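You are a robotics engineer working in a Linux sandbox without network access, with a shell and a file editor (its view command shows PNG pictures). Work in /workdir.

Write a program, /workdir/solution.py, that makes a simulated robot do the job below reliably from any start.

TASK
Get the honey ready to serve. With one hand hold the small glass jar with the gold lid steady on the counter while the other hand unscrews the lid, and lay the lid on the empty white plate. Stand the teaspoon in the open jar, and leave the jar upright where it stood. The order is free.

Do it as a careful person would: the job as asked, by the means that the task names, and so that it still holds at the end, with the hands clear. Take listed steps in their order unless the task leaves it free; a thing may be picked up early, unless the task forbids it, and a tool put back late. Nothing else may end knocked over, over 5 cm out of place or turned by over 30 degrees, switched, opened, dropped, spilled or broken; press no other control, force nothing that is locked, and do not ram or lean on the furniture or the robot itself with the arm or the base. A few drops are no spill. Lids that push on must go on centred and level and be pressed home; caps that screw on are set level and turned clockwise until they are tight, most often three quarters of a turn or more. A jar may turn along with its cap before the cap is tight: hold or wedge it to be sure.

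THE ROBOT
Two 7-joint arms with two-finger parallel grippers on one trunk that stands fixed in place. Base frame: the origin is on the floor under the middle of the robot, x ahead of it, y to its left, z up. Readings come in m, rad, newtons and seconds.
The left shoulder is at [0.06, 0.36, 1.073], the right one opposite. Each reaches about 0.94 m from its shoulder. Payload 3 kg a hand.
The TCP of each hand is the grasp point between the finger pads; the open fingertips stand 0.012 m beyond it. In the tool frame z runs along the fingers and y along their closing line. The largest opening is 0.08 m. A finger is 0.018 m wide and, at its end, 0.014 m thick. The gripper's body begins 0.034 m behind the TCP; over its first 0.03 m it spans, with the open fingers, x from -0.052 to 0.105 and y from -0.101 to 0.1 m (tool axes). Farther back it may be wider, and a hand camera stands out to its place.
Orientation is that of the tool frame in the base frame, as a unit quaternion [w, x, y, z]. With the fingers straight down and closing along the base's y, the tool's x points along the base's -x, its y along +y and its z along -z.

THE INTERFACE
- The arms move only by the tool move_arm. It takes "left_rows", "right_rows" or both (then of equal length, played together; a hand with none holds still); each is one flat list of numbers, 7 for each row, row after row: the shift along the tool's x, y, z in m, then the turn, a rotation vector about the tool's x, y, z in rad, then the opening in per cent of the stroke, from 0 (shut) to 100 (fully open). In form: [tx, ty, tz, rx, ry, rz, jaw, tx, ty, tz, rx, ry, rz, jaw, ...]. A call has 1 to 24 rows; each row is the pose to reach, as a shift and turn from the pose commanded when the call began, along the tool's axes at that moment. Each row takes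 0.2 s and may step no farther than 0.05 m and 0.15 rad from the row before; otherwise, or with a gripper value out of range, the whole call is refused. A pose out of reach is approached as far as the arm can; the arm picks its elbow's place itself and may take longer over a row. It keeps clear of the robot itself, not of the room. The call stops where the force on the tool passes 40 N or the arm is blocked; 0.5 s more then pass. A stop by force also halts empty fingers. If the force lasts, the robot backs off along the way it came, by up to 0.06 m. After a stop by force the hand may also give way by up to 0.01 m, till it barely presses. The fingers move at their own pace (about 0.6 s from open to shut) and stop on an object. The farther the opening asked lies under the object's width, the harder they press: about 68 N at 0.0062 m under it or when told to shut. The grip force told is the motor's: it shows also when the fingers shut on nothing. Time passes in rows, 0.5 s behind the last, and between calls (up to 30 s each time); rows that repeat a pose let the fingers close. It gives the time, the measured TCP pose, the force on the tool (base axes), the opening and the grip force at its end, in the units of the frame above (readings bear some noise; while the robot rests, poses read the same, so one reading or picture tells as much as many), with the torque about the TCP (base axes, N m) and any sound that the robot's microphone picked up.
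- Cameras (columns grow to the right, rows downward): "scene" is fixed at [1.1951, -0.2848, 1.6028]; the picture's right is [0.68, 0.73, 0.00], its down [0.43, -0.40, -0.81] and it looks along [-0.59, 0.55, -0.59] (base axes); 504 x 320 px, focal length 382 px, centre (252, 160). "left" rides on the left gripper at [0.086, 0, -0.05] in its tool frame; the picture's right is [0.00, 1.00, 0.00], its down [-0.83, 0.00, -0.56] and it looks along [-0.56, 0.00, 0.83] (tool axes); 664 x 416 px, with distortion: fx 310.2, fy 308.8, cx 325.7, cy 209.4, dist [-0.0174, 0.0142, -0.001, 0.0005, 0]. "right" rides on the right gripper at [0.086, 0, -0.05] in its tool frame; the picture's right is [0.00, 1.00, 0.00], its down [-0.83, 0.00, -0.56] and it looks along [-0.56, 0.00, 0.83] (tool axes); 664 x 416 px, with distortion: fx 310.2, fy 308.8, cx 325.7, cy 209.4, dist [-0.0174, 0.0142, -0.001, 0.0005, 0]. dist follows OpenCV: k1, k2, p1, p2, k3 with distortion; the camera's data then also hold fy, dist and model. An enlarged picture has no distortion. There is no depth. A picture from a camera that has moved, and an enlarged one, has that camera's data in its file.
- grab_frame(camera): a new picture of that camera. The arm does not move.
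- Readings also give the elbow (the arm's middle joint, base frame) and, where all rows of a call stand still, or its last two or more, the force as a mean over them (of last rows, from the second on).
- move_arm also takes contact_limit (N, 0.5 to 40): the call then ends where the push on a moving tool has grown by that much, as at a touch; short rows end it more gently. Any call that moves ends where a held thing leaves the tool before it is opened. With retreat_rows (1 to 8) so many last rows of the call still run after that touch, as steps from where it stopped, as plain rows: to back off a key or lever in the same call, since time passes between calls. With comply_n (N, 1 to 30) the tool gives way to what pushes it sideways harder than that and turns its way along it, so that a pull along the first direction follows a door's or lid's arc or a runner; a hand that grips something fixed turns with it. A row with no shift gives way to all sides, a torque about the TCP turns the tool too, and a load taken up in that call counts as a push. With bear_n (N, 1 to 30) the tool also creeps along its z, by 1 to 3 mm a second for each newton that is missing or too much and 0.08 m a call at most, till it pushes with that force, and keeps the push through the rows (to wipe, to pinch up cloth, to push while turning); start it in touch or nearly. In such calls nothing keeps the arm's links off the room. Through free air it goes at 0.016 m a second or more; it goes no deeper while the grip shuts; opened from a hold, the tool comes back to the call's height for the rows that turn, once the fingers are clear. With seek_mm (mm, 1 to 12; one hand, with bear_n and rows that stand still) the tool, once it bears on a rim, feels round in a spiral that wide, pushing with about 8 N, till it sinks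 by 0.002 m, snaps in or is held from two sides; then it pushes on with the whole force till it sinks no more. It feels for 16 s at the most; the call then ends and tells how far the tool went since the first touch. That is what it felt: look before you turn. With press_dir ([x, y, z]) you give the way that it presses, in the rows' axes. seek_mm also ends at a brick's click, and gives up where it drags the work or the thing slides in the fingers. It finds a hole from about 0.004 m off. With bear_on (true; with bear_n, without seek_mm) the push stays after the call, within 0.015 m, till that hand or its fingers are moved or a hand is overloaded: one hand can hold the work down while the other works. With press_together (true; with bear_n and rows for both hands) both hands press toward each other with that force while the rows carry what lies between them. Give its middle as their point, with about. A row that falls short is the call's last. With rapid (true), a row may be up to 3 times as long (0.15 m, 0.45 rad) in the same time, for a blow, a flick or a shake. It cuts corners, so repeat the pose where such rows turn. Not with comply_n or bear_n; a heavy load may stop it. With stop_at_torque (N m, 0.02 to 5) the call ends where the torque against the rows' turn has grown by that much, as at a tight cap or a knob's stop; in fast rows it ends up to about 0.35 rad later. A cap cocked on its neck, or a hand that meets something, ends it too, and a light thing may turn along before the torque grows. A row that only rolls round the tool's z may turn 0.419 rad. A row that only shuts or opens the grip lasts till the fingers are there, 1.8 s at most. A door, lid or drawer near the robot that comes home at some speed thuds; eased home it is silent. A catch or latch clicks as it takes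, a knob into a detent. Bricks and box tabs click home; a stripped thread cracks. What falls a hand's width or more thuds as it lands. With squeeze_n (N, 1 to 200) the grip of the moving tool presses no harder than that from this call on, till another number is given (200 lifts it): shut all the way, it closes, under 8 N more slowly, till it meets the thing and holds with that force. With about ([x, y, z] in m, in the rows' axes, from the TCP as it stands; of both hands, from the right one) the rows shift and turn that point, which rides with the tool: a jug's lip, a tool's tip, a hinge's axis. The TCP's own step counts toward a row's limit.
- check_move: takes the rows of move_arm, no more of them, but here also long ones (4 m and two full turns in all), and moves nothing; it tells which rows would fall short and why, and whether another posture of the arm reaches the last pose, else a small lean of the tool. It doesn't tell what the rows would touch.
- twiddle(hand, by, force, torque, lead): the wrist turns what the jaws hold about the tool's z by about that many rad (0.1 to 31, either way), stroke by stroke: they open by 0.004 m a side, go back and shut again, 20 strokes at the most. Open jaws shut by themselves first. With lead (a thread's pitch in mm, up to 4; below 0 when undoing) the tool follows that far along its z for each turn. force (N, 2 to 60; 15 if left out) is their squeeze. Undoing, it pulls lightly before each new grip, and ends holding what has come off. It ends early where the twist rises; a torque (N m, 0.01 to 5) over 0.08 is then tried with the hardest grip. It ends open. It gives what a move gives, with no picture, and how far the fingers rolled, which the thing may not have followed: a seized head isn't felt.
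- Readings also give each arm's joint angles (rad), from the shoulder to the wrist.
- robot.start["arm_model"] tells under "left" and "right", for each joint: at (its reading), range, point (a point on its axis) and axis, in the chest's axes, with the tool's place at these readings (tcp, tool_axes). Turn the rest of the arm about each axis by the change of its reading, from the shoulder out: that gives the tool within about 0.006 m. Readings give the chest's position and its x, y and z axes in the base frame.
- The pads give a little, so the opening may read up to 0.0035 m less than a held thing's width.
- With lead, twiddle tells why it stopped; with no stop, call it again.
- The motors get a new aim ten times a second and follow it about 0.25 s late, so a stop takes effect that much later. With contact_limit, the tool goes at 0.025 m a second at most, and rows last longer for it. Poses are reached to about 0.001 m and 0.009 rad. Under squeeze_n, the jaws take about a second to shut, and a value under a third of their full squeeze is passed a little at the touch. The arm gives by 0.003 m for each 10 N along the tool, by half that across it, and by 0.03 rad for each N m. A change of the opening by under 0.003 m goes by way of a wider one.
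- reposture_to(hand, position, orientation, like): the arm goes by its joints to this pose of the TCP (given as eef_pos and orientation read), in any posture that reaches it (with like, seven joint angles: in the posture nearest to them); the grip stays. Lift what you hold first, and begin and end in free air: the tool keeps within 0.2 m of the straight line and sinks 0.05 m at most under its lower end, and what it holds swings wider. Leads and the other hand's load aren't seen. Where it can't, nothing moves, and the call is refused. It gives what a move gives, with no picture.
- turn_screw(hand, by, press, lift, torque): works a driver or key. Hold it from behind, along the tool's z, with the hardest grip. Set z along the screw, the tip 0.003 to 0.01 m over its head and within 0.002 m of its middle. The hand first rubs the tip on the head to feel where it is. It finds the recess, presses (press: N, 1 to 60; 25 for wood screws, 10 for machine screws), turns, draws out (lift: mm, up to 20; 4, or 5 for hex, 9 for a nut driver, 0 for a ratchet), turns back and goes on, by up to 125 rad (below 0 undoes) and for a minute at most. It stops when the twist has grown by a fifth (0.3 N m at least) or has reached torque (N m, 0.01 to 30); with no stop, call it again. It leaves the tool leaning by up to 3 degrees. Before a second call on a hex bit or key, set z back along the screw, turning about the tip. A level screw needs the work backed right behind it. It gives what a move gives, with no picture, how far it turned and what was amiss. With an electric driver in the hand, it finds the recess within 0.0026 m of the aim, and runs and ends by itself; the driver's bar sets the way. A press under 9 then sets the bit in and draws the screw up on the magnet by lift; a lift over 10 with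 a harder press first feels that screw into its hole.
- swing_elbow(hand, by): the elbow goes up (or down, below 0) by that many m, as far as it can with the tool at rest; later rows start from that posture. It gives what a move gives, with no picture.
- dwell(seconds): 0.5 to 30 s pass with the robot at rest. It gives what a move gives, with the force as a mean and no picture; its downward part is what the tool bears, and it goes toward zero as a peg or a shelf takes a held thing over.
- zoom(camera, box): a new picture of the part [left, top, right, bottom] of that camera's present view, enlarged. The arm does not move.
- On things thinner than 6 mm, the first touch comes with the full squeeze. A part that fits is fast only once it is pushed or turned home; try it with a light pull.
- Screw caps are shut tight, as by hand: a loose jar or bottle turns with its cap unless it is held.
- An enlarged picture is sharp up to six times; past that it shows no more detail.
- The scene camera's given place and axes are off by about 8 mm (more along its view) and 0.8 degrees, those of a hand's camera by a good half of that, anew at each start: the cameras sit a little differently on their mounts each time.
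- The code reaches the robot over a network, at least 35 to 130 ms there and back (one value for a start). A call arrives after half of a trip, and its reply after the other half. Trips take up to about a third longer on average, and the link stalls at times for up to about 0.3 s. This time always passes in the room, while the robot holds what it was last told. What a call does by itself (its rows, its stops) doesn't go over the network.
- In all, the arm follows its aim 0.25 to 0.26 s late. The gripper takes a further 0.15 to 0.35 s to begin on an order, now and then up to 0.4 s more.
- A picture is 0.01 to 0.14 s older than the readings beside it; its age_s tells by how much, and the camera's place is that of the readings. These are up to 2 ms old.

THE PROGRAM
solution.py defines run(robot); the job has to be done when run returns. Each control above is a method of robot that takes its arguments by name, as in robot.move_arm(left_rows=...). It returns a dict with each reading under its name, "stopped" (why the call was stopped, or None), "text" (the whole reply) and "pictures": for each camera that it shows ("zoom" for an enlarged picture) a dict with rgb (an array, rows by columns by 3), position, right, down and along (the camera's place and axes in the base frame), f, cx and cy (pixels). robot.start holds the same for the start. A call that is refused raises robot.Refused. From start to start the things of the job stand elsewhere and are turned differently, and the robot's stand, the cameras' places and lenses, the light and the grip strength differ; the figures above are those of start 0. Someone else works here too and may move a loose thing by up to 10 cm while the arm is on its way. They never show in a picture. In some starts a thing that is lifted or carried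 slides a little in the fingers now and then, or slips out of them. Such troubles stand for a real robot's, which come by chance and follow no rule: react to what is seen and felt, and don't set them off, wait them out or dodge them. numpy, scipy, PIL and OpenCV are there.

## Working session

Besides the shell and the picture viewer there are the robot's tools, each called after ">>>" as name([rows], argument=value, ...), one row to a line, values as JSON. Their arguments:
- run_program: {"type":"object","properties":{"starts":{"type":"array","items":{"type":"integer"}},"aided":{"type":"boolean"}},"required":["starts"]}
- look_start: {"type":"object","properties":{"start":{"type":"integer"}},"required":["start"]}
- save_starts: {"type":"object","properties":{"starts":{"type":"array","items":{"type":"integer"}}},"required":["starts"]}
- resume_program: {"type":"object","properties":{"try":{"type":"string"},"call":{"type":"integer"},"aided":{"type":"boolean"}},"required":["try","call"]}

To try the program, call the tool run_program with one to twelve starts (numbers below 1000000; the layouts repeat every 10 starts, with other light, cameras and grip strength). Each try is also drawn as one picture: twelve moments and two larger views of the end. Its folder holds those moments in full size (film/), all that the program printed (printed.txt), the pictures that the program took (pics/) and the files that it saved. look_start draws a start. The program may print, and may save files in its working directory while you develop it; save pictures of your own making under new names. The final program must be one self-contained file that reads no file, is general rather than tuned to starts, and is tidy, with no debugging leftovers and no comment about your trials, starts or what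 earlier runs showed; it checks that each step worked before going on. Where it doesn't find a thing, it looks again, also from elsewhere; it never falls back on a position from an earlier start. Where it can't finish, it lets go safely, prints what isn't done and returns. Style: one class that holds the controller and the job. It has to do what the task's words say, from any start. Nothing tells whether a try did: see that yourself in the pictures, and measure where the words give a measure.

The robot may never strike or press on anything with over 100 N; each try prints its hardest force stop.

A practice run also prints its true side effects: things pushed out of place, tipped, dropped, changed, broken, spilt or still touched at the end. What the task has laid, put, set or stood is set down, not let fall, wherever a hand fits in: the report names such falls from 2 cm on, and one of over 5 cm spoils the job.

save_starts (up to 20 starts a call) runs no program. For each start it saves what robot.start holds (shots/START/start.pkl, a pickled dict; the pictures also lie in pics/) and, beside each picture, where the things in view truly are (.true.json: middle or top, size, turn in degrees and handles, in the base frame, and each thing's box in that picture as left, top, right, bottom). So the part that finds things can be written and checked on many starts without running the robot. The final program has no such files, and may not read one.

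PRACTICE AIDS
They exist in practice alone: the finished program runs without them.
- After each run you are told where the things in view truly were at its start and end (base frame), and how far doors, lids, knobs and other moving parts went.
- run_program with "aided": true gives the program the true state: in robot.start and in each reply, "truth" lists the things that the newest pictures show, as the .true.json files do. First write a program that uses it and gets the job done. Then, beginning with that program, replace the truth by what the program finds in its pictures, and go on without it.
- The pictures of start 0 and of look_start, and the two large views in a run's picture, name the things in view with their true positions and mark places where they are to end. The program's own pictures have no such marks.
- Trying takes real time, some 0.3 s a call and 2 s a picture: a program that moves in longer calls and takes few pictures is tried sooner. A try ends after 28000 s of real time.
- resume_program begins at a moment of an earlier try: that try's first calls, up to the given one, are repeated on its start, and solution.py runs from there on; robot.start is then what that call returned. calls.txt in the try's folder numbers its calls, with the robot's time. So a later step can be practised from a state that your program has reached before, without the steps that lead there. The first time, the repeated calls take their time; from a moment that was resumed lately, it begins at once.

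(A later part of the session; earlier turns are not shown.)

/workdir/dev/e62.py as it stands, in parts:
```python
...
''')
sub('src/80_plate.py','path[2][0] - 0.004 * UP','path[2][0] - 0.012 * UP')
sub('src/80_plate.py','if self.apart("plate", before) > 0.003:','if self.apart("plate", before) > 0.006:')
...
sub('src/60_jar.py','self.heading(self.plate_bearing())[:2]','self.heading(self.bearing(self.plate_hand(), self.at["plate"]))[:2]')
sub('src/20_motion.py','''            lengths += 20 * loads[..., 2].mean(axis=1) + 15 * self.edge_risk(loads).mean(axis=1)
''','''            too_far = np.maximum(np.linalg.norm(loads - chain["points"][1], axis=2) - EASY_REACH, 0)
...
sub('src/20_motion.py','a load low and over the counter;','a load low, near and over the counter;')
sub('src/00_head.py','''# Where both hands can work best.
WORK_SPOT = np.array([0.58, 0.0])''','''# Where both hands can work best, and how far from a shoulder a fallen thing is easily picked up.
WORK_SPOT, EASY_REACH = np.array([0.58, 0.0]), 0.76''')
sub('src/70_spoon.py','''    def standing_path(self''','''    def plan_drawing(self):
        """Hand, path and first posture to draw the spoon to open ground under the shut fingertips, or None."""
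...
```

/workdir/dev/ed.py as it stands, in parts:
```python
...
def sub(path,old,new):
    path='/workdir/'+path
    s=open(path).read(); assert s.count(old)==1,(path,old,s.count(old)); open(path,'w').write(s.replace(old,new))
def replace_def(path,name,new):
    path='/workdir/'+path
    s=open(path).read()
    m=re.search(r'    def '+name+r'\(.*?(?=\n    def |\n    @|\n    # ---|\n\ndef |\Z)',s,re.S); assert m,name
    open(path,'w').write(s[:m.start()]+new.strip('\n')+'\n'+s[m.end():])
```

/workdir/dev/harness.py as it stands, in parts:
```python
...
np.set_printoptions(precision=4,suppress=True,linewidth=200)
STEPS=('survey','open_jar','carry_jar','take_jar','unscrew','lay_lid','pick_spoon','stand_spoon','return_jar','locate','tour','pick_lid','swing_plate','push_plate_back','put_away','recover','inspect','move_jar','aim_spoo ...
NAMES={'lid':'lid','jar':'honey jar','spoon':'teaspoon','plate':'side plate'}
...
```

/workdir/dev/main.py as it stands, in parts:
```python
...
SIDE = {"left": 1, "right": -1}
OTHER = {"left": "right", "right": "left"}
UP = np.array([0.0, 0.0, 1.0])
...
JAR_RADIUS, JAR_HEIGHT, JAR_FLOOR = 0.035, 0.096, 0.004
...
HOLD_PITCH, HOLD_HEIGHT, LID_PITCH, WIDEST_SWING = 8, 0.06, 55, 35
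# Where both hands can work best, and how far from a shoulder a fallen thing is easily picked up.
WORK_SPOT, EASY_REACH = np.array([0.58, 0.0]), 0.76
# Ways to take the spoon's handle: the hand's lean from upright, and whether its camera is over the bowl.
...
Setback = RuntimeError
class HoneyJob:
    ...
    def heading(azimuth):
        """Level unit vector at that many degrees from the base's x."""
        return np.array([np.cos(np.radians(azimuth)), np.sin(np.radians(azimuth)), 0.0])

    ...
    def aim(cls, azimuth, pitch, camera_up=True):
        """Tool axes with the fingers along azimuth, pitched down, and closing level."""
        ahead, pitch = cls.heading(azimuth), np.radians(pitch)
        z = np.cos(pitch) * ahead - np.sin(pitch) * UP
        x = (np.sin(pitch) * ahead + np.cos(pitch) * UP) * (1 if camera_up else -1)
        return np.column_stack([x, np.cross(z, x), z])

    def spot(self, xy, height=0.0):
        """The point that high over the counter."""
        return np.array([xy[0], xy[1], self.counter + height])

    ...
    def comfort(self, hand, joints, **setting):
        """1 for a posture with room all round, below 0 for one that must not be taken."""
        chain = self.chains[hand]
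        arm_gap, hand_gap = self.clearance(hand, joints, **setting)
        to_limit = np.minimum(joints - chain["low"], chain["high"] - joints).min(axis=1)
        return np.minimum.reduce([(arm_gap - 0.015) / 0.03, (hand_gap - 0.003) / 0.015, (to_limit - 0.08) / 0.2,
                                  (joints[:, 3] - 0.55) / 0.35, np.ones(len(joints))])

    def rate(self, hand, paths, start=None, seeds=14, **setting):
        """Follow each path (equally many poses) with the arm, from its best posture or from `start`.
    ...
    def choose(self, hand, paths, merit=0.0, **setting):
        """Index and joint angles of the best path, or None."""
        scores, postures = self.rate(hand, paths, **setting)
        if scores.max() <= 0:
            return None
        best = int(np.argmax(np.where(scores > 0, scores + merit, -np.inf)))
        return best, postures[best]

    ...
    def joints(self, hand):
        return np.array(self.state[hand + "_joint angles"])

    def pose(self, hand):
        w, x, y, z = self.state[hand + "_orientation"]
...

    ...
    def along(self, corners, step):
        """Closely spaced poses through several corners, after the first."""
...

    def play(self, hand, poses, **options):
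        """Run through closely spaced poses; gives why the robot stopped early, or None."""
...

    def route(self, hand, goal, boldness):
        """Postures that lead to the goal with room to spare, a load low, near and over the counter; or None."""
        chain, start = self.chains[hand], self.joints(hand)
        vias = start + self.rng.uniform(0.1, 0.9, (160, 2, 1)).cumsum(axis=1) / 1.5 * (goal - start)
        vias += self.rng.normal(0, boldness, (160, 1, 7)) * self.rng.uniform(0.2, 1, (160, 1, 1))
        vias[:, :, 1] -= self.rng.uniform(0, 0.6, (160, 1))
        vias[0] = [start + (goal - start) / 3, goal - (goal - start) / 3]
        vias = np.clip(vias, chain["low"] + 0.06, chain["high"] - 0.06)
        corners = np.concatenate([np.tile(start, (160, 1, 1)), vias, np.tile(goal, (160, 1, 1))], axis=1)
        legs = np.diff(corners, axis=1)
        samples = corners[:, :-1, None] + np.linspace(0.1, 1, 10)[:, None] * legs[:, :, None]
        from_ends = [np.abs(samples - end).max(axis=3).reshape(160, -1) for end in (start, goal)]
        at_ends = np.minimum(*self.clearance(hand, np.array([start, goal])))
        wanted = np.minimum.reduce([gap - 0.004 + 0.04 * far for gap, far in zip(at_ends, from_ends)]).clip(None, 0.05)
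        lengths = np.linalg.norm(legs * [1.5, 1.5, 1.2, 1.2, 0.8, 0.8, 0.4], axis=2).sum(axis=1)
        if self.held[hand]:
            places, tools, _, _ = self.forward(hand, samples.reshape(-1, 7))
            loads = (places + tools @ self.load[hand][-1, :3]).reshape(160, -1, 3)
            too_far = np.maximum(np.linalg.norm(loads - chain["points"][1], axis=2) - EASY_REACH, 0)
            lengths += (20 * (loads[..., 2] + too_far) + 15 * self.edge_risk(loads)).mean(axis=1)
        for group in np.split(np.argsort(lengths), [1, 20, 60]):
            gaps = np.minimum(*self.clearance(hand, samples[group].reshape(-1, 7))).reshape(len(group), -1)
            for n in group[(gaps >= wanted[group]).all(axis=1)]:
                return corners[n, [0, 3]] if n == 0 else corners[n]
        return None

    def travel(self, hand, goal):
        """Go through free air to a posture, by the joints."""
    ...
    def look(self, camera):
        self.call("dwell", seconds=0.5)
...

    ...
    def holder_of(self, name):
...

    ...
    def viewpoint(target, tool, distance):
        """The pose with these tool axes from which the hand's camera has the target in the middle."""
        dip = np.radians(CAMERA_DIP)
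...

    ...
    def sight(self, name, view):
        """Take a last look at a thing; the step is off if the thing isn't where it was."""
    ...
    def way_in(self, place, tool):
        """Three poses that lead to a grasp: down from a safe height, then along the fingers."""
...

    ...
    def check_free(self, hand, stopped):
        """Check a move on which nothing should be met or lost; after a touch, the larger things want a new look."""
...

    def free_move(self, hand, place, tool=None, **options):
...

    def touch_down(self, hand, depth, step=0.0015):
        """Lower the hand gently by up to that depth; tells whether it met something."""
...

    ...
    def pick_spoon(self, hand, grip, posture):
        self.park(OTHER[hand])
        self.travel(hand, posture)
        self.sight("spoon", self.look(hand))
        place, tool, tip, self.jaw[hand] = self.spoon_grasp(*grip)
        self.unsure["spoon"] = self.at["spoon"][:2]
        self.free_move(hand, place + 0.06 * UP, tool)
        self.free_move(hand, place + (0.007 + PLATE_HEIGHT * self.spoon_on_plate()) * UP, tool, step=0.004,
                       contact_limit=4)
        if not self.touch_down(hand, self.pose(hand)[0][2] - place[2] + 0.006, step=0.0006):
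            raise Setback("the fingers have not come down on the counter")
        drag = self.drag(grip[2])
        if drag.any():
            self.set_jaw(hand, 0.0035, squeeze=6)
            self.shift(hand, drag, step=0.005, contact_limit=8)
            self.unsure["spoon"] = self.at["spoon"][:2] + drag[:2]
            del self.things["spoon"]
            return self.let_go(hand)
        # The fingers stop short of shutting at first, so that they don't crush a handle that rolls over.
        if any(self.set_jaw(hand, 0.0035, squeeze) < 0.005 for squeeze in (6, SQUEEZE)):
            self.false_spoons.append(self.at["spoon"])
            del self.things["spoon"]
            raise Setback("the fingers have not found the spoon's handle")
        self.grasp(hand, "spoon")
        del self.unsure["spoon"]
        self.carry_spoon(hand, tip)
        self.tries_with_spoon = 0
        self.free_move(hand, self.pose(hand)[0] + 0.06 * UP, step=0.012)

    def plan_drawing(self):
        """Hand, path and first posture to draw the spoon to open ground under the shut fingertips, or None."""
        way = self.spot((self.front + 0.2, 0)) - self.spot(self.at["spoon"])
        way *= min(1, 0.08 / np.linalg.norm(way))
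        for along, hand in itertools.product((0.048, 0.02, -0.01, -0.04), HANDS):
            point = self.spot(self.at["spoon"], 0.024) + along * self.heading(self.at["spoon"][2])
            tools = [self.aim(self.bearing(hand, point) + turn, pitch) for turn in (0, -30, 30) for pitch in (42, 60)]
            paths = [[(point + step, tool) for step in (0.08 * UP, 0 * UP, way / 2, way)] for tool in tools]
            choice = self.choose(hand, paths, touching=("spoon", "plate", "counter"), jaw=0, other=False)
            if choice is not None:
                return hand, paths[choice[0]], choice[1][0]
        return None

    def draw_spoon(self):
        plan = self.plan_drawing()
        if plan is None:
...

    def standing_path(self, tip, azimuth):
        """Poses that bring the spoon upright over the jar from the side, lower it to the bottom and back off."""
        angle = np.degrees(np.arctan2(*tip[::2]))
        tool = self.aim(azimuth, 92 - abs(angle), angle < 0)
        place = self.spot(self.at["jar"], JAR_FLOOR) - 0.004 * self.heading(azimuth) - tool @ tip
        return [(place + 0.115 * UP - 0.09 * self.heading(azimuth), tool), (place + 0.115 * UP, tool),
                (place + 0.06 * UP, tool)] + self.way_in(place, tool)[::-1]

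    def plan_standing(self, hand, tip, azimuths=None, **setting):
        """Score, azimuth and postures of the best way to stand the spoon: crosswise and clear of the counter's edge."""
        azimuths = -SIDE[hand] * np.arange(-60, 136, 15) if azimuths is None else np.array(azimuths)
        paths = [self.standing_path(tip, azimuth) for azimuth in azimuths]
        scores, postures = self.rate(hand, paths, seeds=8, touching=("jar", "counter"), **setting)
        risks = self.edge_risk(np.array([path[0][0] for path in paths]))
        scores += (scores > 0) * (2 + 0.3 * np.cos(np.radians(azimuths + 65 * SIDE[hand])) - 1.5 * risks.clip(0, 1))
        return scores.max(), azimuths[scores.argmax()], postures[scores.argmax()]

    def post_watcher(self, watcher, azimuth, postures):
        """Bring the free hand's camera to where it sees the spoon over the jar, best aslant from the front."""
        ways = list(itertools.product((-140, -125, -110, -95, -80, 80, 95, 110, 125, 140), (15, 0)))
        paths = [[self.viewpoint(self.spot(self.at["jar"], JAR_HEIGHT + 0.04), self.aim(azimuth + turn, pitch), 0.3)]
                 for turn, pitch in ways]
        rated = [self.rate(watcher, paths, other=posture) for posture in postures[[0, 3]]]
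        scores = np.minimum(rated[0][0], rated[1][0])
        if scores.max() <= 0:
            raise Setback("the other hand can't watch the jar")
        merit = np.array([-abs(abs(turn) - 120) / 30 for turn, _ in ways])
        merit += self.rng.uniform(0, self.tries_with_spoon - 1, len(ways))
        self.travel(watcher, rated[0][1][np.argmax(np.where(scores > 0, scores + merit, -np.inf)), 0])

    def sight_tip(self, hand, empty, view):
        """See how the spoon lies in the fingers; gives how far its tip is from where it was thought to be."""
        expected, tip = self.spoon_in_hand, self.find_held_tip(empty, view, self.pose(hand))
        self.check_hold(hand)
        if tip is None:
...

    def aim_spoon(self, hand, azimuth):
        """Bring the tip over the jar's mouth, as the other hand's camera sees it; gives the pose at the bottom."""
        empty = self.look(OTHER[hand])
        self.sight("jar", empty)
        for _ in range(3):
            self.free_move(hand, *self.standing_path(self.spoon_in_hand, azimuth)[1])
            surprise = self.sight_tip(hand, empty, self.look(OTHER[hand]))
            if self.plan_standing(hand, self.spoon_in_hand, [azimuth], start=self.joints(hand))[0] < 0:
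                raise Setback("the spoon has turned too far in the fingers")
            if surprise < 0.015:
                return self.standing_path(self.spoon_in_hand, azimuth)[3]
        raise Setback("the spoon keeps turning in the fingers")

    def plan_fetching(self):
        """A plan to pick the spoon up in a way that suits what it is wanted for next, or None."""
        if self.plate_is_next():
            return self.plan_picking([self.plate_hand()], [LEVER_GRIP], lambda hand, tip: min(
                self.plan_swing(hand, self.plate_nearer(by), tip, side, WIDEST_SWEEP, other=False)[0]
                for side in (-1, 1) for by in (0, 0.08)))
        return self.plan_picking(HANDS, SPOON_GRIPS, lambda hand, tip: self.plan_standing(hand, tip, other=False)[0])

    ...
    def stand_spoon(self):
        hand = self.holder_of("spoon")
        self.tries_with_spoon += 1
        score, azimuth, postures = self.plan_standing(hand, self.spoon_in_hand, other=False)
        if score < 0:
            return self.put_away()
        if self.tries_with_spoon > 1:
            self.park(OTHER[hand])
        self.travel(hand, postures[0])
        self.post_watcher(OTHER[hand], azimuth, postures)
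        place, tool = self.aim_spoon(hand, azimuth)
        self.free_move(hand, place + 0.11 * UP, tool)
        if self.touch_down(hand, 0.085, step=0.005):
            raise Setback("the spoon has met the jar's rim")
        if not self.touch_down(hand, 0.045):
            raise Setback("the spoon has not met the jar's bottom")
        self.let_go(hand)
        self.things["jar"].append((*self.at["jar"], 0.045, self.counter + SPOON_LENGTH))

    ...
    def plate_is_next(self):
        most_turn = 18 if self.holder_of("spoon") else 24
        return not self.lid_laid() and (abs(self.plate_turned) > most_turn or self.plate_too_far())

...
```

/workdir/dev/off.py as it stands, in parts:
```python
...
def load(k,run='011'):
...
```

```bash
cd /workdir/dev; cat > e70.py <<'E'
from ed import *
sub('src/80_plate.py','most_turn = 18 if self.holder_of("spoon") else 24','most_turn = 12 if self.holder_of("spoon") else 18')
sub('src/00_head.py','''# Where both hands can work best, and how far from a shoulder a fallen thing is easily picked up.
WORK_SPOT, EASY_REACH = np.array([0.58, 0.0]), 0.76''','''# Where both hands can work best; how far from a shoulder and from the counter's edge a thing may safely fall.
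WORK_SPOT, EASY_REACH, EDGE_GAP = np.array([0.58, 0.0]), 0.76, 0.16''')
sub('src/20_motion.py','''    def route(self''','''    def inward(self, point):
        """The shift that takes a point well away from the counter's edge."""
        return max(self.front + EDGE_GAP - point[0], 0) * self.heading(0)

    def route(self''')
sub('src/70_spoon.py','''        if not self.touch_down(hand, self.pose(hand)[0][2] - place[2] + 0.006, step=0.0006):
            raise Setback("the fingers have not come down on the counter")
''','''        self.touch_down(hand, self.pose(hand)[0][2] - place[2] + 0.006, step=0.0006)
''')
sub('src/70_spoon.py','''        self.tries_with_spoon = 0
        self.free_move(hand, self.pose(hand)[0] + 0.06 * UP, step=0.012)
''','''        self.tries_with_spoon = 0
        self.lift_spoon(hand)

    def lift_spoon(self, hand):
        """Lift the spoon; from near the counter's edge it is first taken inward, just over the counter."""
        place, tool = self.pose(hand)
        wanted = max(self.inward(place)[0], self.inward(place + tool @ self.spoon_in_hand)[0])
        ways = wanted * np.array([(ahead, aside, 0) for ahead in (1, 0.7, 0.4) for aside in (0, 0.5, -0.5, 1, -1)])
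        paths = [[(place + 0.015 * UP + part * way, tool) for part in (0.25, 0.5, 0.75, 1)]
                 + [(place + 0.06 * UP + way, tool)] for way in ways]
        choice = wanted > 0.01 and self.choose(hand, paths, merit=50 * ways[:, 0] - 10 * abs(ways[:, 1]),
                                               start=self.joints(hand), touching=("counter",))
        if choice:
            poses = self.along([(place, tool), (place + 0.015 * UP, tool), paths[choice[0]][-2]], 0.012)
            self.check_free(hand, self.play(hand, poses))
        self.free_move(hand, np.append(self.pose(hand)[0][:2] if not choice else poses[-1][0][:2], place[2] + 0.06),
                       step=0.012)
''')
replace_def('src/70_spoon.py','standing_path','''
    def standing_path(self, tip, azimuth):
        """Poses that bring the upright spoon over the jar from clear of the edge, lower it in and back off."""
        angle = np.degrees(np.arctan2(*tip[::2]))
        tool = self.aim(azimuth, 92 - abs(angle), angle < 0)
        place = self.spot(self.at["jar"], JAR_FLOOR) - 0.004 * self.heading(azimuth) - tool @ tip
        aside = place - 0.09 * self.heading(azimuth)
        aside += self.inward(aside)
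        return [(point + height * UP, tool) for point, height in (
            (aside, 0.045), (aside, 0.115), (place, 0.115), (place, 0.06))] + self.way_in(place, tool)[::-1]
''')
replace_def('src/70_spoon.py','plan_standing','''
    def plan_standing(self, hand, tip):
        """Score, azimuth and postures of the best way to stand the spoon, crosswise if it can be."""
        azimuths = -SIDE[hand] * np.arange(-60, 136, 15)
        paths = [self.standing_path(tip, azimuth) for azimuth in azimuths]
        scores, postures = self.rate(hand, paths, seeds=8, touching=("jar", "counter"), other=False)
        scores[self.comfort(hand, postures[:, 0], other=False) < 0] = -1
        scores += (scores > 0) * (2 + 0.5 * np.cos(np.radians(azimuths + 75 * SIDE[hand])))
        return scores.max(), azimuths[scores.argmax()], postures[scores.argmax()]
''')
replace_def('src/70_spoon.py','post_watcher','''
    def post_watcher(self, watcher, azimuth, postures):
        """Bring the free hand's camera to where it sees the jar past the waiting spoon, best aslant from the front."""
        ways = list(itertools.product((-140, -125, -110, -95, -80, 80, 95, 110, 125, 140), (15, 0)))
        paths = [[self.viewpoint(self.spot(self.at["jar"], JAR_HEIGHT + 0.04), self.aim(azimuth + turn, pitch), 0.3)]
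                 for turn, pitch in ways]
        scores, trails = self.rate(watcher, paths, other=postures[0])
        for posture in postures[1:5]:
            scores[self.comfort(watcher, trails[:, 0], other=posture) < 0] = -1
        if scores.max() <= 0:
            raise Setback("the other hand can't watch the jar")
        to_jar = self.spot(self.at["jar"]) - self.pose(OTHER[watcher])[0]
        merit = np.array([min(to_jar @ self.heading(azimuth + turn - 90 * np.sign(turn)), 0.07) / 0.015
                          - abs(abs(turn) - 120) / 30 for turn, _ in ways])
        merit += self.rng.uniform(0, self.tries_with_spoon - 1, len(ways))
        self.travel(watcher, trails[np.argmax(np.where(scores > 0, scores + merit, -np.inf)), 0])
''')
replace_def('src/70_spoon.py','aim_spoon','''
    def aim_spoon(self, hand, azimuth):
        """Bring the tip over the jar's mouth, as the other hand's camera sees it; gives the pose at the bottom."""
        empty = self.look(OTHER[hand])
        self.sight("jar", empty)
        path = self.standing_path(self.spoon_in_hand, azimuth)
        self.free_move(hand, *path[1])
        for _ in range(3):
            self.free_move(hand, *path[2])
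            surprise = self.sight_tip(hand, empty, self.look(OTHER[hand]))
            path = self.standing_path(self.spoon_in_hand, azimuth)
            if self.choose(hand, [path[2:]], start=self.joints(hand), touching=("jar", "counter")) is None:
                raise Setback("the spoon has turned too far in the fingers")
            if surprise < 0.015:
                return path[4]
        raise Setback("the spoon keeps turning in the fingers")
''')
sub('src/70_spoon.py','lambda hand, tip: self.plan_standing(hand, tip, other=False)[0])','lambda hand, tip: self.plan_standing(hand, tip)[0])')
sub('src/70_spoon.py','self.plan_standing(hand, self.spoon_in_hand, other=False)','self.plan_standing(hand, self.spoon_in_hand)')
replace_def('src/70_spoon.py','lift_spoon','''
    def lift_spoon(self, hand):
        """Lift the spoon; from near the counter's edge it is first taken inward, just over the counter."""
        place, tool = self.pose(hand)
        wanted = max(self.inward(place)[0], self.inward(place + tool @ self.spoon_in_hand)[0])
        ways = wanted * np.array([(ahead, aside, 0) for ahead in (1, 0.7, 0.4) for aside in (0, 0.5, -0.5, 1, -1)])
        paths = [[(place + 0.015 * UP + part * way, tool) for part in (0.25, 0.5, 0.75, 1)] for way in ways]
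        choice = self.choose(hand, paths, merit=50 * ways[:, 0] - 10 * abs(ways[:, 1]), start=self.joints(hand),
                             touching=("counter",))
        way = ways[choice[0]] if choice else 0
        corners = [(place + step, tool) for step in (0, 0.015 * UP, 0.015 * UP + way, 0.06 * UP + way)]
        self.check_free(hand, self.play(hand, self.along(corners, 0.012) + corners[-1:]))
''')
E
python e70.py; sh build.sh; sed -i "s/'draw_spoon')/'draw_spoon','lift_spoon')/" harness.py; grep -n "plan_standing" main.py; python - <<'E'
import pickle,glob
for f in sorted(glob.glob('../runs/05[23]_*/snaps.pkl')):
    S=pickle.load(open(f,'rb')); d=pickle.loads(S[max(S)]); print(f,round(d['front'],3))
E
```

```text
1368:    def plan_standing(self, hand, tip):
1424:        return self.plan_picking(HANDS, SPOON_GRIPS, lambda hand, tip: self.plan_standing(hand, tip)[0])
1444:        score, azimuth, postures = self.plan_standing(hand, self.spoon_in_hand)
../runs/052_start41/snaps.pkl 0.42
../runs/052_start43/snaps.pkl 0.47
../runs/052_start44/snaps.pkl 0.48
../runs/052_start45/snaps.pkl 0.52
../runs/052_start46/snaps.pkl 0.47
../runs/052_start47/snaps.pkl 0.47
../runs/052_start48/snaps.pkl 0.32
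../runs/052_start49/snaps.pkl 0.52
../runs/052_start50/snaps.pkl 0.52
../runs/053_start53/snaps.pkl 0.47
../runs/053_start54/snaps.pkl 0.47
../runs/053_start55/snaps.pkl 0.52
../runs/053_start56/snaps.pkl 0.47
../runs/053_start57/snaps.pkl 0.48
../runs/053_start58/snaps.pkl 0.32
../runs/053_start59/snaps.pkl 0.52
../runs/053_start60/snaps.pkl 0.52
```

```bash
cd /workdir && ls && ls src old dev | head -150 && cat solution.py && wc -l src/*.py && ls runs | tail -20
```

```text
dev
old
pics
runs
shots
solution.py
src
start0
dev:
__pycache__
bare_0.pkl
bare_1.pkl
bare_2.pkl
bare_3.pkl
bare_4.pkl
bare_5.pkl
bare_6.pkl
bare_7.pkl
bare_8.pkl
bare_9.pkl
build.sh
cal_011_0.pkl
cal_011_1.pkl
cal_011_2.pkl
cal_011_3.pkl
cal_011_4.pkl
cal_011_5.pkl
cal_011_6.pkl
cal_011_7.pkl
cal_011_8.pkl
cal_011_9.pkl
e1.py
e10.py
e11.py
e2.py
e3.py
e4.py
e5.py
e50.py
e51.py
e52.py
e53.py
e54.py
e55.py
e56.py
e57.py
e6.py
e60.py
e61.py
e62.py
e7.py
e70.py
e8.py
e9.py
ed.py
endpics.py
faults.py
final.sh
harness.py
kin.py
m.png
m_left.png
m_right.png
m_scene.png
main.py
main_old.py
mont.py
o1.txt
o2.txt
off.py
overlay.py
proto.py
showsurvey.py
study1.py
t1.py
t10.py
t11.py
t12.py
t13.py
t14.py
t15.py
t16.py
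t17.py
t18.py
t19.py
t2.py
t20.py
t21.py
t22.py
t23.py
t24.py
t25.py
t26.py
t27.py
t28.py
t29.py
t3.py
t30.py
t31.py
t32.py
t33.py
t34.py
t35.py
t4.py
t5.py
t50.py
t51.py
t52.py
t53.py
t54.py
t55.py
t6.py
t60.py
t61.py
t62.py
t63.py
t64.py
t65.py
t66.py
t67.py
t68.py
t7.py
t8.py
t9.py
util.py
x1.py
x2.py
x3.py
x4.py

old:
main_v1.py
solution_054.py
solution_060.py
src_055
src_059
src_v1

src:
00_head.py
10_kin.py
20_motion.py
30_camera.py
35_find.py
40_track.py
50_handle.py
60_jar.py
70_spoon.py
80_plate.py
90_job.py
import sys; sys.path.insert(0,'/workdir/dev')
from x4 import run
   85 src/00_head.py
  172 src/10_kin.py
  132 src/20_motion.py
  146 src/30_camera.py
  256 src/35_find.py
  146 src/40_track.py
  102 src/50_handle.py
  208 src/60_jar.py
  211 src/70_spoon.py
  108 src/80_plate.py
   87 src/90_job.py
 1653 total
060_start201
060_start202
060_start203
060_start204
060_start205
060_start206
060_start207
060_start208
060_start209
061_start200
061_start201
061_start203
061_start204
062_start204
063_start204
064_start200
065_start47
066_start47
067_start47
067_start54
```

```bash
cd /workdir && cat dev/harness.py && cat dev/build.sh dev/final.sh && diff -r old/src_059 src
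```

```text
import sys,pickle,time,traceback,functools,os; sys.path.insert(0,'/workdir/dev')
from main import *
np.set_printoptions(precision=4,suppress=True,linewidth=200)
STEPS=('survey','open_jar','carry_jar','take_jar','unscrew','lay_lid','pick_spoon','stand_spoon','return_jar','locate','tour','pick_lid','swing_plate','push_plate_back','put_away','recover','inspect','move_jar','aim_spoon','release_jar','wind_up','found_at_jar','post_watcher','fetch_spoon','draw_spoon','lift_spoon')
NAMES={'lid':'lid','jar':'honey jar','spoon':'teaspoon','plate':'side plate'}
class Dev(HoneyJob):
    fault=None
    limit=800
    most=700
    def __init__(s,robot):
        s.f=open('log.txt','w'); s.n=0; s.T={}; s.views=[]; s.tag=''; s.snaps={}; s.extra=[]; s.t0=time.process_time()
        super().__init__(robot); s.upd(robot.start)
    def log(s,*a): print('[%d %.0fs]'%(s.n,s.state['t']),*a,file=s.f,flush=True)
    def upd(s,r):
        t=r.get('truth')
        if t:
            for o in (t['things'] if isinstance(t,dict) else t):
                if 'centre' in o and o['name'] in NAMES.values():
                    new=(np.array(o['centre']),o['yaw'],o['tilt']); old=s.T.get(o['name'])
                    if old is None or np.linalg.norm(old[0]-new[0])>0.0015 or abs(old[1]-new[1])>2 or abs(old[2]-new[2])>1: s.log('   TRUTH',o['name'],*new)
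                    s.T[o['name']]=new
    def call(s,control,**k):
        if s.fault: s.fault(s,control,k)
        if time.process_time()-s.t0>s.limit or s.n>s.most: raise TimeoutError('dev time limit')
        try: r=super().call(control,**k)
        except s.robot.Refused as e:
            s.log('REFUSED',control,e); raise
        s.n+=1
        h=k.get('hand') or ('left' if 'left_rows' in k else 'right' if 'right_rows' in k else None)
        ex=[l[:70] for l in r['text'].split('\n') if not l.startswith(('left','right','chest','t:','taken','truth'))and 'times;' not in l and len(l)<400]
        if h: s.log(control,h,{a:b for a,b in k.items() if a not in('left_rows','right_rows','hand','position','orientation','like','press_dir')},'p',s.pose(h)[0],'F',r[h+'_ft_force'],'T',r[h+'_torque'],'w',s.width(h),'clr',np.round(s.clearance(h,s.joints(h)),3).ravel(),ex or '')
        s.upd(r); return r
    def read_picture(s,cam,pic):
        v=super().read_picture(cam,pic); s.views.append((s.n,s.tag,v,dict(s.T),dict(s.held),s.jar_open,s.spoon_stands)); return v
    def save(s):
        pickle.dump((s.views,s.counter,s.mounts,getattr(s,'start0',None) or dict(s.robot.start),s.bare,s.front),open('views.pkl','wb')); pickle.dump(s.snaps,open('snaps.pkl','wb')); pickle.dump(s.extra,open('extra.pkl','wb'))
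    def find_held_tip(s,empty,view,pose):
        r=super().find_held_tip(empty,view,pose); true=None
        if 'teaspoon' in s.T:
            p,t=pose; true=t.T@(s.T['teaspoon'][0]-p)
        ang=lambda v: None if v is None else (round(float(np.degrees(np.arctan2(v[0],v[2]))),1),round(float(np.linalg.norm(v)),4))
        s.log('    held_tip expected',ang(s.spoon_in_hand),'found',ang(r),'true centre',ang(true),'y',None if true is None else true[1].round(4),'score %.2f'%s.debug)
        s.extra.append(('tip',s.n,empty,view,pose,s.spoon_in_hand,true)); return r
    def spoon_in_jar(s,view):
        r=super().spoon_in_jar(view); s.log('    spoon_in_jar',r,np.round(s.debug,3)); s.extra.append(('in',s.n,view,s.at['jar'],dict(s.T))); return r
    def plan_swing(s,*a,**k):
        r=super().plan_swing(*a,**k)
        if s.tag=='swing_plate': s.log('    plan_swing',np.round(r[0],2),np.round(s.debug),'turned %.0f'%s.plate_turned)
        return r
    def verdict(s):
        T=s.T
        if len(T)<4: return ''
        return 'TRUE lid-plate %.3f h %.3f tilt %d | spoon-jar %.3f h %.3f | jar tilt %d'%(np.linalg.norm((T['lid'][0]-T['side plate'][0])[:2]),T['lid'][0][2]-0.925,T['lid'][2],np.linalg.norm((T['teaspoon'][0]-T['honey jar'][0])[:2]),T['teaspoon'][0][2]-0.925,T['honey jar'][2])
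def wrap(name):
    f=getattr(HoneyJob,name,None)
    if f is None: return
    def g(s,*a,**k):
        s.log('==',name,[x for x in a if isinstance(x,(str,int,float,np.number,tuple)) and name!='carry_jar'],list(s.unsure) if name=='locate' else ''); old=s.tag; s.tag=name
        s.snaps.setdefault(s.n,pickle.dumps({k:v for k,v in s.__dict__.items() if k not in('robot','f','views','snaps','debug','state','chains','maps','extra','fault','start0','tag','t0','survey','pick_spoon','lay_lid','open_jar')}))
        try: return f(s,*a,**k)
        except Setback as e: s.log('SETBACK',name,e); raise
        except (ValueError,cv2.error): s.log(traceback.format_exc()); raise
        finally: s.tag=old
    setattr(Dev,name,g)
for n in STEPS: wrap(n)
def wrapf(name,thing):
    f=getattr(HoneyJob,name)
    def g(s,views,*a,**k):
        s.debug=None; r=f(s,views,*a,**k)
        d=s.debug[:2] if isinstance(s.debug,tuple) else s.debug
        s.log('   ',name,len(views),'->',r,'score',None if d is None else np.round(d,2),'err mm',None if r is None or thing not in s.T else ((r[:2]-s.T[thing][0][:2])*1000).round(1))
        return r
    setattr(Dev,name,g)
for n,t in (('find_lid','lid'),('find_plate','side plate'),('find_spoon','teaspoon'),('find_mouth','honey jar')): wrapf(n,t)
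def go(j):
    t=time.process_time()
    try: j.work()
    except Exception as e: print('FAIL',j.n,repr(e)); j.log(traceback.format_exc())
    j.save(); print('calls',j.n,'cpu %.0f'%(time.process_time()-t),j.verdict())
def run(robot): go(Dev(robot))

def resumed(robot,folder,n=None):
    import types
    views,counter,mounts,start,bare,front=pickle.load(open(f'/workdir/runs/{folder}/views.pkl','rb'))
    now=dict(robot.start); j=Dev(types.SimpleNamespace(start=start)); j.robot=robot; j.state.update(now)
    j.counter,j.mounts,j.bare,j.front=counter,mounts,bare,front
    if n is not None:
        j.__dict__.update(pickle.loads(pickle.load(open(f'/workdir/runs/{folder}/snaps.pkl','rb'))[n]))
    j.start0=start; j.upd(now)
    return j
#!/bin/bash
cd /workdir; cat src/*.py > dev/main.py
#!/bin/bash
cd /workdir; cat src/*.py > dev/main.py; grep -v "self\.debug\|self\.maps" dev/main.py > solution.py
awk 'length>120{print "long line " FNR}' solution.py; python -c "import ast,sys; ast.parse(open('solution.py').read())" && wc -l solution.py; python -m pyflakes solution.py 2>/dev/null
diff -r old/src_059/00_head.py src/00_head.py
47,48c47,48
< # Where both hands can work best, and how far from a shoulder a fallen thing is easily picked up.
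< WORK_SPOT, EASY_REACH = np.array([0.58, 0.0]), 0.76
---
> # Where both hands can work best; how far from a shoulder and from the counter's edge a thing may safely fall.
> WORK_SPOT, EASY_REACH, EDGE_GAP = np.array([0.58, 0.0]), 0.76, 0.16
diff -r old/src_059/20_motion.py src/20_motion.py
63a64,67
>     def inward(self, point):
>         """The shift that takes a point well away from the counter's edge."""
>         return max(self.front + EDGE_GAP - point[0], 0) * self.heading(0)
> 
diff -r old/src_059/70_spoon.py src/70_spoon.py
50,51c50
<         if not self.touch_down(hand, self.pose(hand)[0][2] - place[2] + 0.006, step=0.0006):
<             raise Setback("the fingers have not come down on the counter")
---
>         self.touch_down(hand, self.pose(hand)[0][2] - place[2] + 0.006, step=0.0006)
68c67,79
<         self.free_move(hand, self.pose(hand)[0] + 0.06 * UP, step=0.012)
---
>         self.lift_spoon(hand)
> 
>     def lift_spoon(self, hand):
>         """Lift the spoon; from near the counter's edge it is first taken inward, just over the counter."""
>         place, tool = self.pose(hand)
>         wanted = max(self.inward(place)[0], self.inward(place + tool @ self.spoon_in_hand)[0])
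>         ways = wanted * np.array([(ahead, aside, 0) for ahead in (1, 0.7, 0.4) for aside in (0, 0.5, -0.5, 1, -1)])
>         paths = [[(place + 0.015 * UP + part * way, tool) for part in (0.25, 0.5, 0.75, 1)] for way in ways]
>         choice = self.choose(hand, paths, merit=50 * ways[:, 0] - 10 * abs(ways[:, 1]), start=self.joints(hand),
>                              touching=("counter",))
>         way = ways[choice[0]] if choice else 0
>         corners = [(place + step, tool) for step in (0, 0.015 * UP, 0.015 * UP + way, 0.06 * UP + way)]
>         self.check_free(hand, self.play(hand, self.along(corners, 0.012) + corners[-1:]))
101c112
<         """Poses that bring the spoon upright over the jar from the side, lower it to the bottom and back off."""
---
>         """Poses that bring the upright spoon over the jar from clear of the edge, lower it in and back off."""
105,110c116,123
<         return [(place + 0.115 * UP - 0.09 * self.heading(azimuth), tool), (place + 0.115 * UP, tool),
<                 (place + 0.06 * UP, tool)] + self.way_in(place, tool)[::-1]
< 
<     def plan_standing(self, hand, tip, azimuths=None, **setting):
<         """Score, azimuth and postures of the best way to stand the spoon: crosswise and clear of the counter's edge."""
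<         azimuths = -SIDE[hand] * np.arange(-60, 136, 15) if azimuths is None else np.array(azimuths)
---
>         aside = place - 0.09 * self.heading(azimuth)
>         aside += self.inward(aside)
>         return [(point + height * UP, tool) for point, height in (
>             (aside, 0.045), (aside, 0.115), (place, 0.115), (place, 0.06))] + self.way_in(place, tool)[::-1]
> 
>     def plan_standing(self, hand, tip):
>         """Score, azimuth and postures of the best way to stand the spoon, crosswise if it can be."""
>         azimuths = -SIDE[hand] * np.arange(-60, 136, 15)
112,114c125,127
<         scores, postures = self.rate(hand, paths, seeds=8, touching=("jar", "counter"), **setting)
<         risks = self.edge_risk(np.array([path[0][0] for path in paths]))
<         scores += (scores > 0) * (2 + 0.3 * np.cos(np.radians(azimuths + 65 * SIDE[hand])) - 1.5 * risks.clip(0, 1))
---
>         scores, postures = self.rate(hand, paths, seeds=8, touching=("jar", "counter"), other=False)
>         scores[self.comfort(hand, postures[:, 0], other=False) < 0] = -1
>         scores += (scores > 0) * (2 + 0.5 * np.cos(np.radians(azimuths + 75 * SIDE[hand])))
118c131
<         """Bring the free hand's camera to where it sees the spoon over the jar, best aslant from the front."""
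---
>         """Bring the free hand's camera to where it sees the jar past the waiting spoon, best aslant from the front."""
122,123c135,137
<         rated = [self.rate(watcher, paths, other=posture) for posture in postures[[0, 3]]]
<         scores = np.minimum(rated[0][0], rated[1][0])
---
>         scores, trails = self.rate(watcher, paths, other=postures[0])
>         for posture in postures[1:5]:
>             scores[self.comfort(watcher, trails[:, 0], other=posture) < 0] = -1
126c140,142
<         merit = np.array([-abs(abs(turn) - 120) / 30 for turn, _ in ways])
---
>         to_jar = self.spot(self.at["jar"]) - self.pose(OTHER[watcher])[0]
>         merit = np.array([min(to_jar @ self.heading(azimuth + turn - 90 * np.sign(turn)), 0.07) / 0.015
>                           - abs(abs(turn) - 120) / 30 for turn, _ in ways])
128c144
<         self.travel(watcher, rated[0][1][np.argmax(np.where(scores > 0, scores + merit, -np.inf)), 0])
---
>         self.travel(watcher, trails[np.argmax(np.where(scores > 0, scores + merit, -np.inf)), 0])
142a159,160
>         path = self.standing_path(self.spoon_in_hand, azimuth)
>         self.free_move(hand, *path[1])
144c162
<             self.free_move(hand, *self.standing_path(self.spoon_in_hand, azimuth)[1])
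---
>             self.free_move(hand, *path[2])
146c164,165
<             if self.plan_standing(hand, self.spoon_in_hand, [azimuth], start=self.joints(hand))[0] < 0:
---
>             path = self.standing_path(self.spoon_in_hand, azimuth)
>             if self.choose(hand, [path[2:]], start=self.joints(hand), touching=("jar", "counter")) is None:
149c168
<                 return self.standing_path(self.spoon_in_hand, azimuth)[3]
---
>                 return path[4]
158c177
<         return self.plan_picking(HANDS, SPOON_GRIPS, lambda hand, tip: self.plan_standing(hand, tip, other=False)[0])
---
>         return self.plan_picking(HANDS, SPOON_GRIPS, lambda hand, tip: self.plan_standing(hand, tip)[0])
178c197
<         score, azimuth, postures = self.plan_standing(hand, self.spoon_in_hand, other=False)
---
>         score, azimuth, postures = self.plan_standing(hand, self.spoon_in_hand)
diff -r old/src_059/80_plate.py src/80_plate.py
34c34
<         most_turn = 18 if self.holder_of("spoon") else 24
---
>         most_turn = 12 if self.holder_of("spoon") else 18
```

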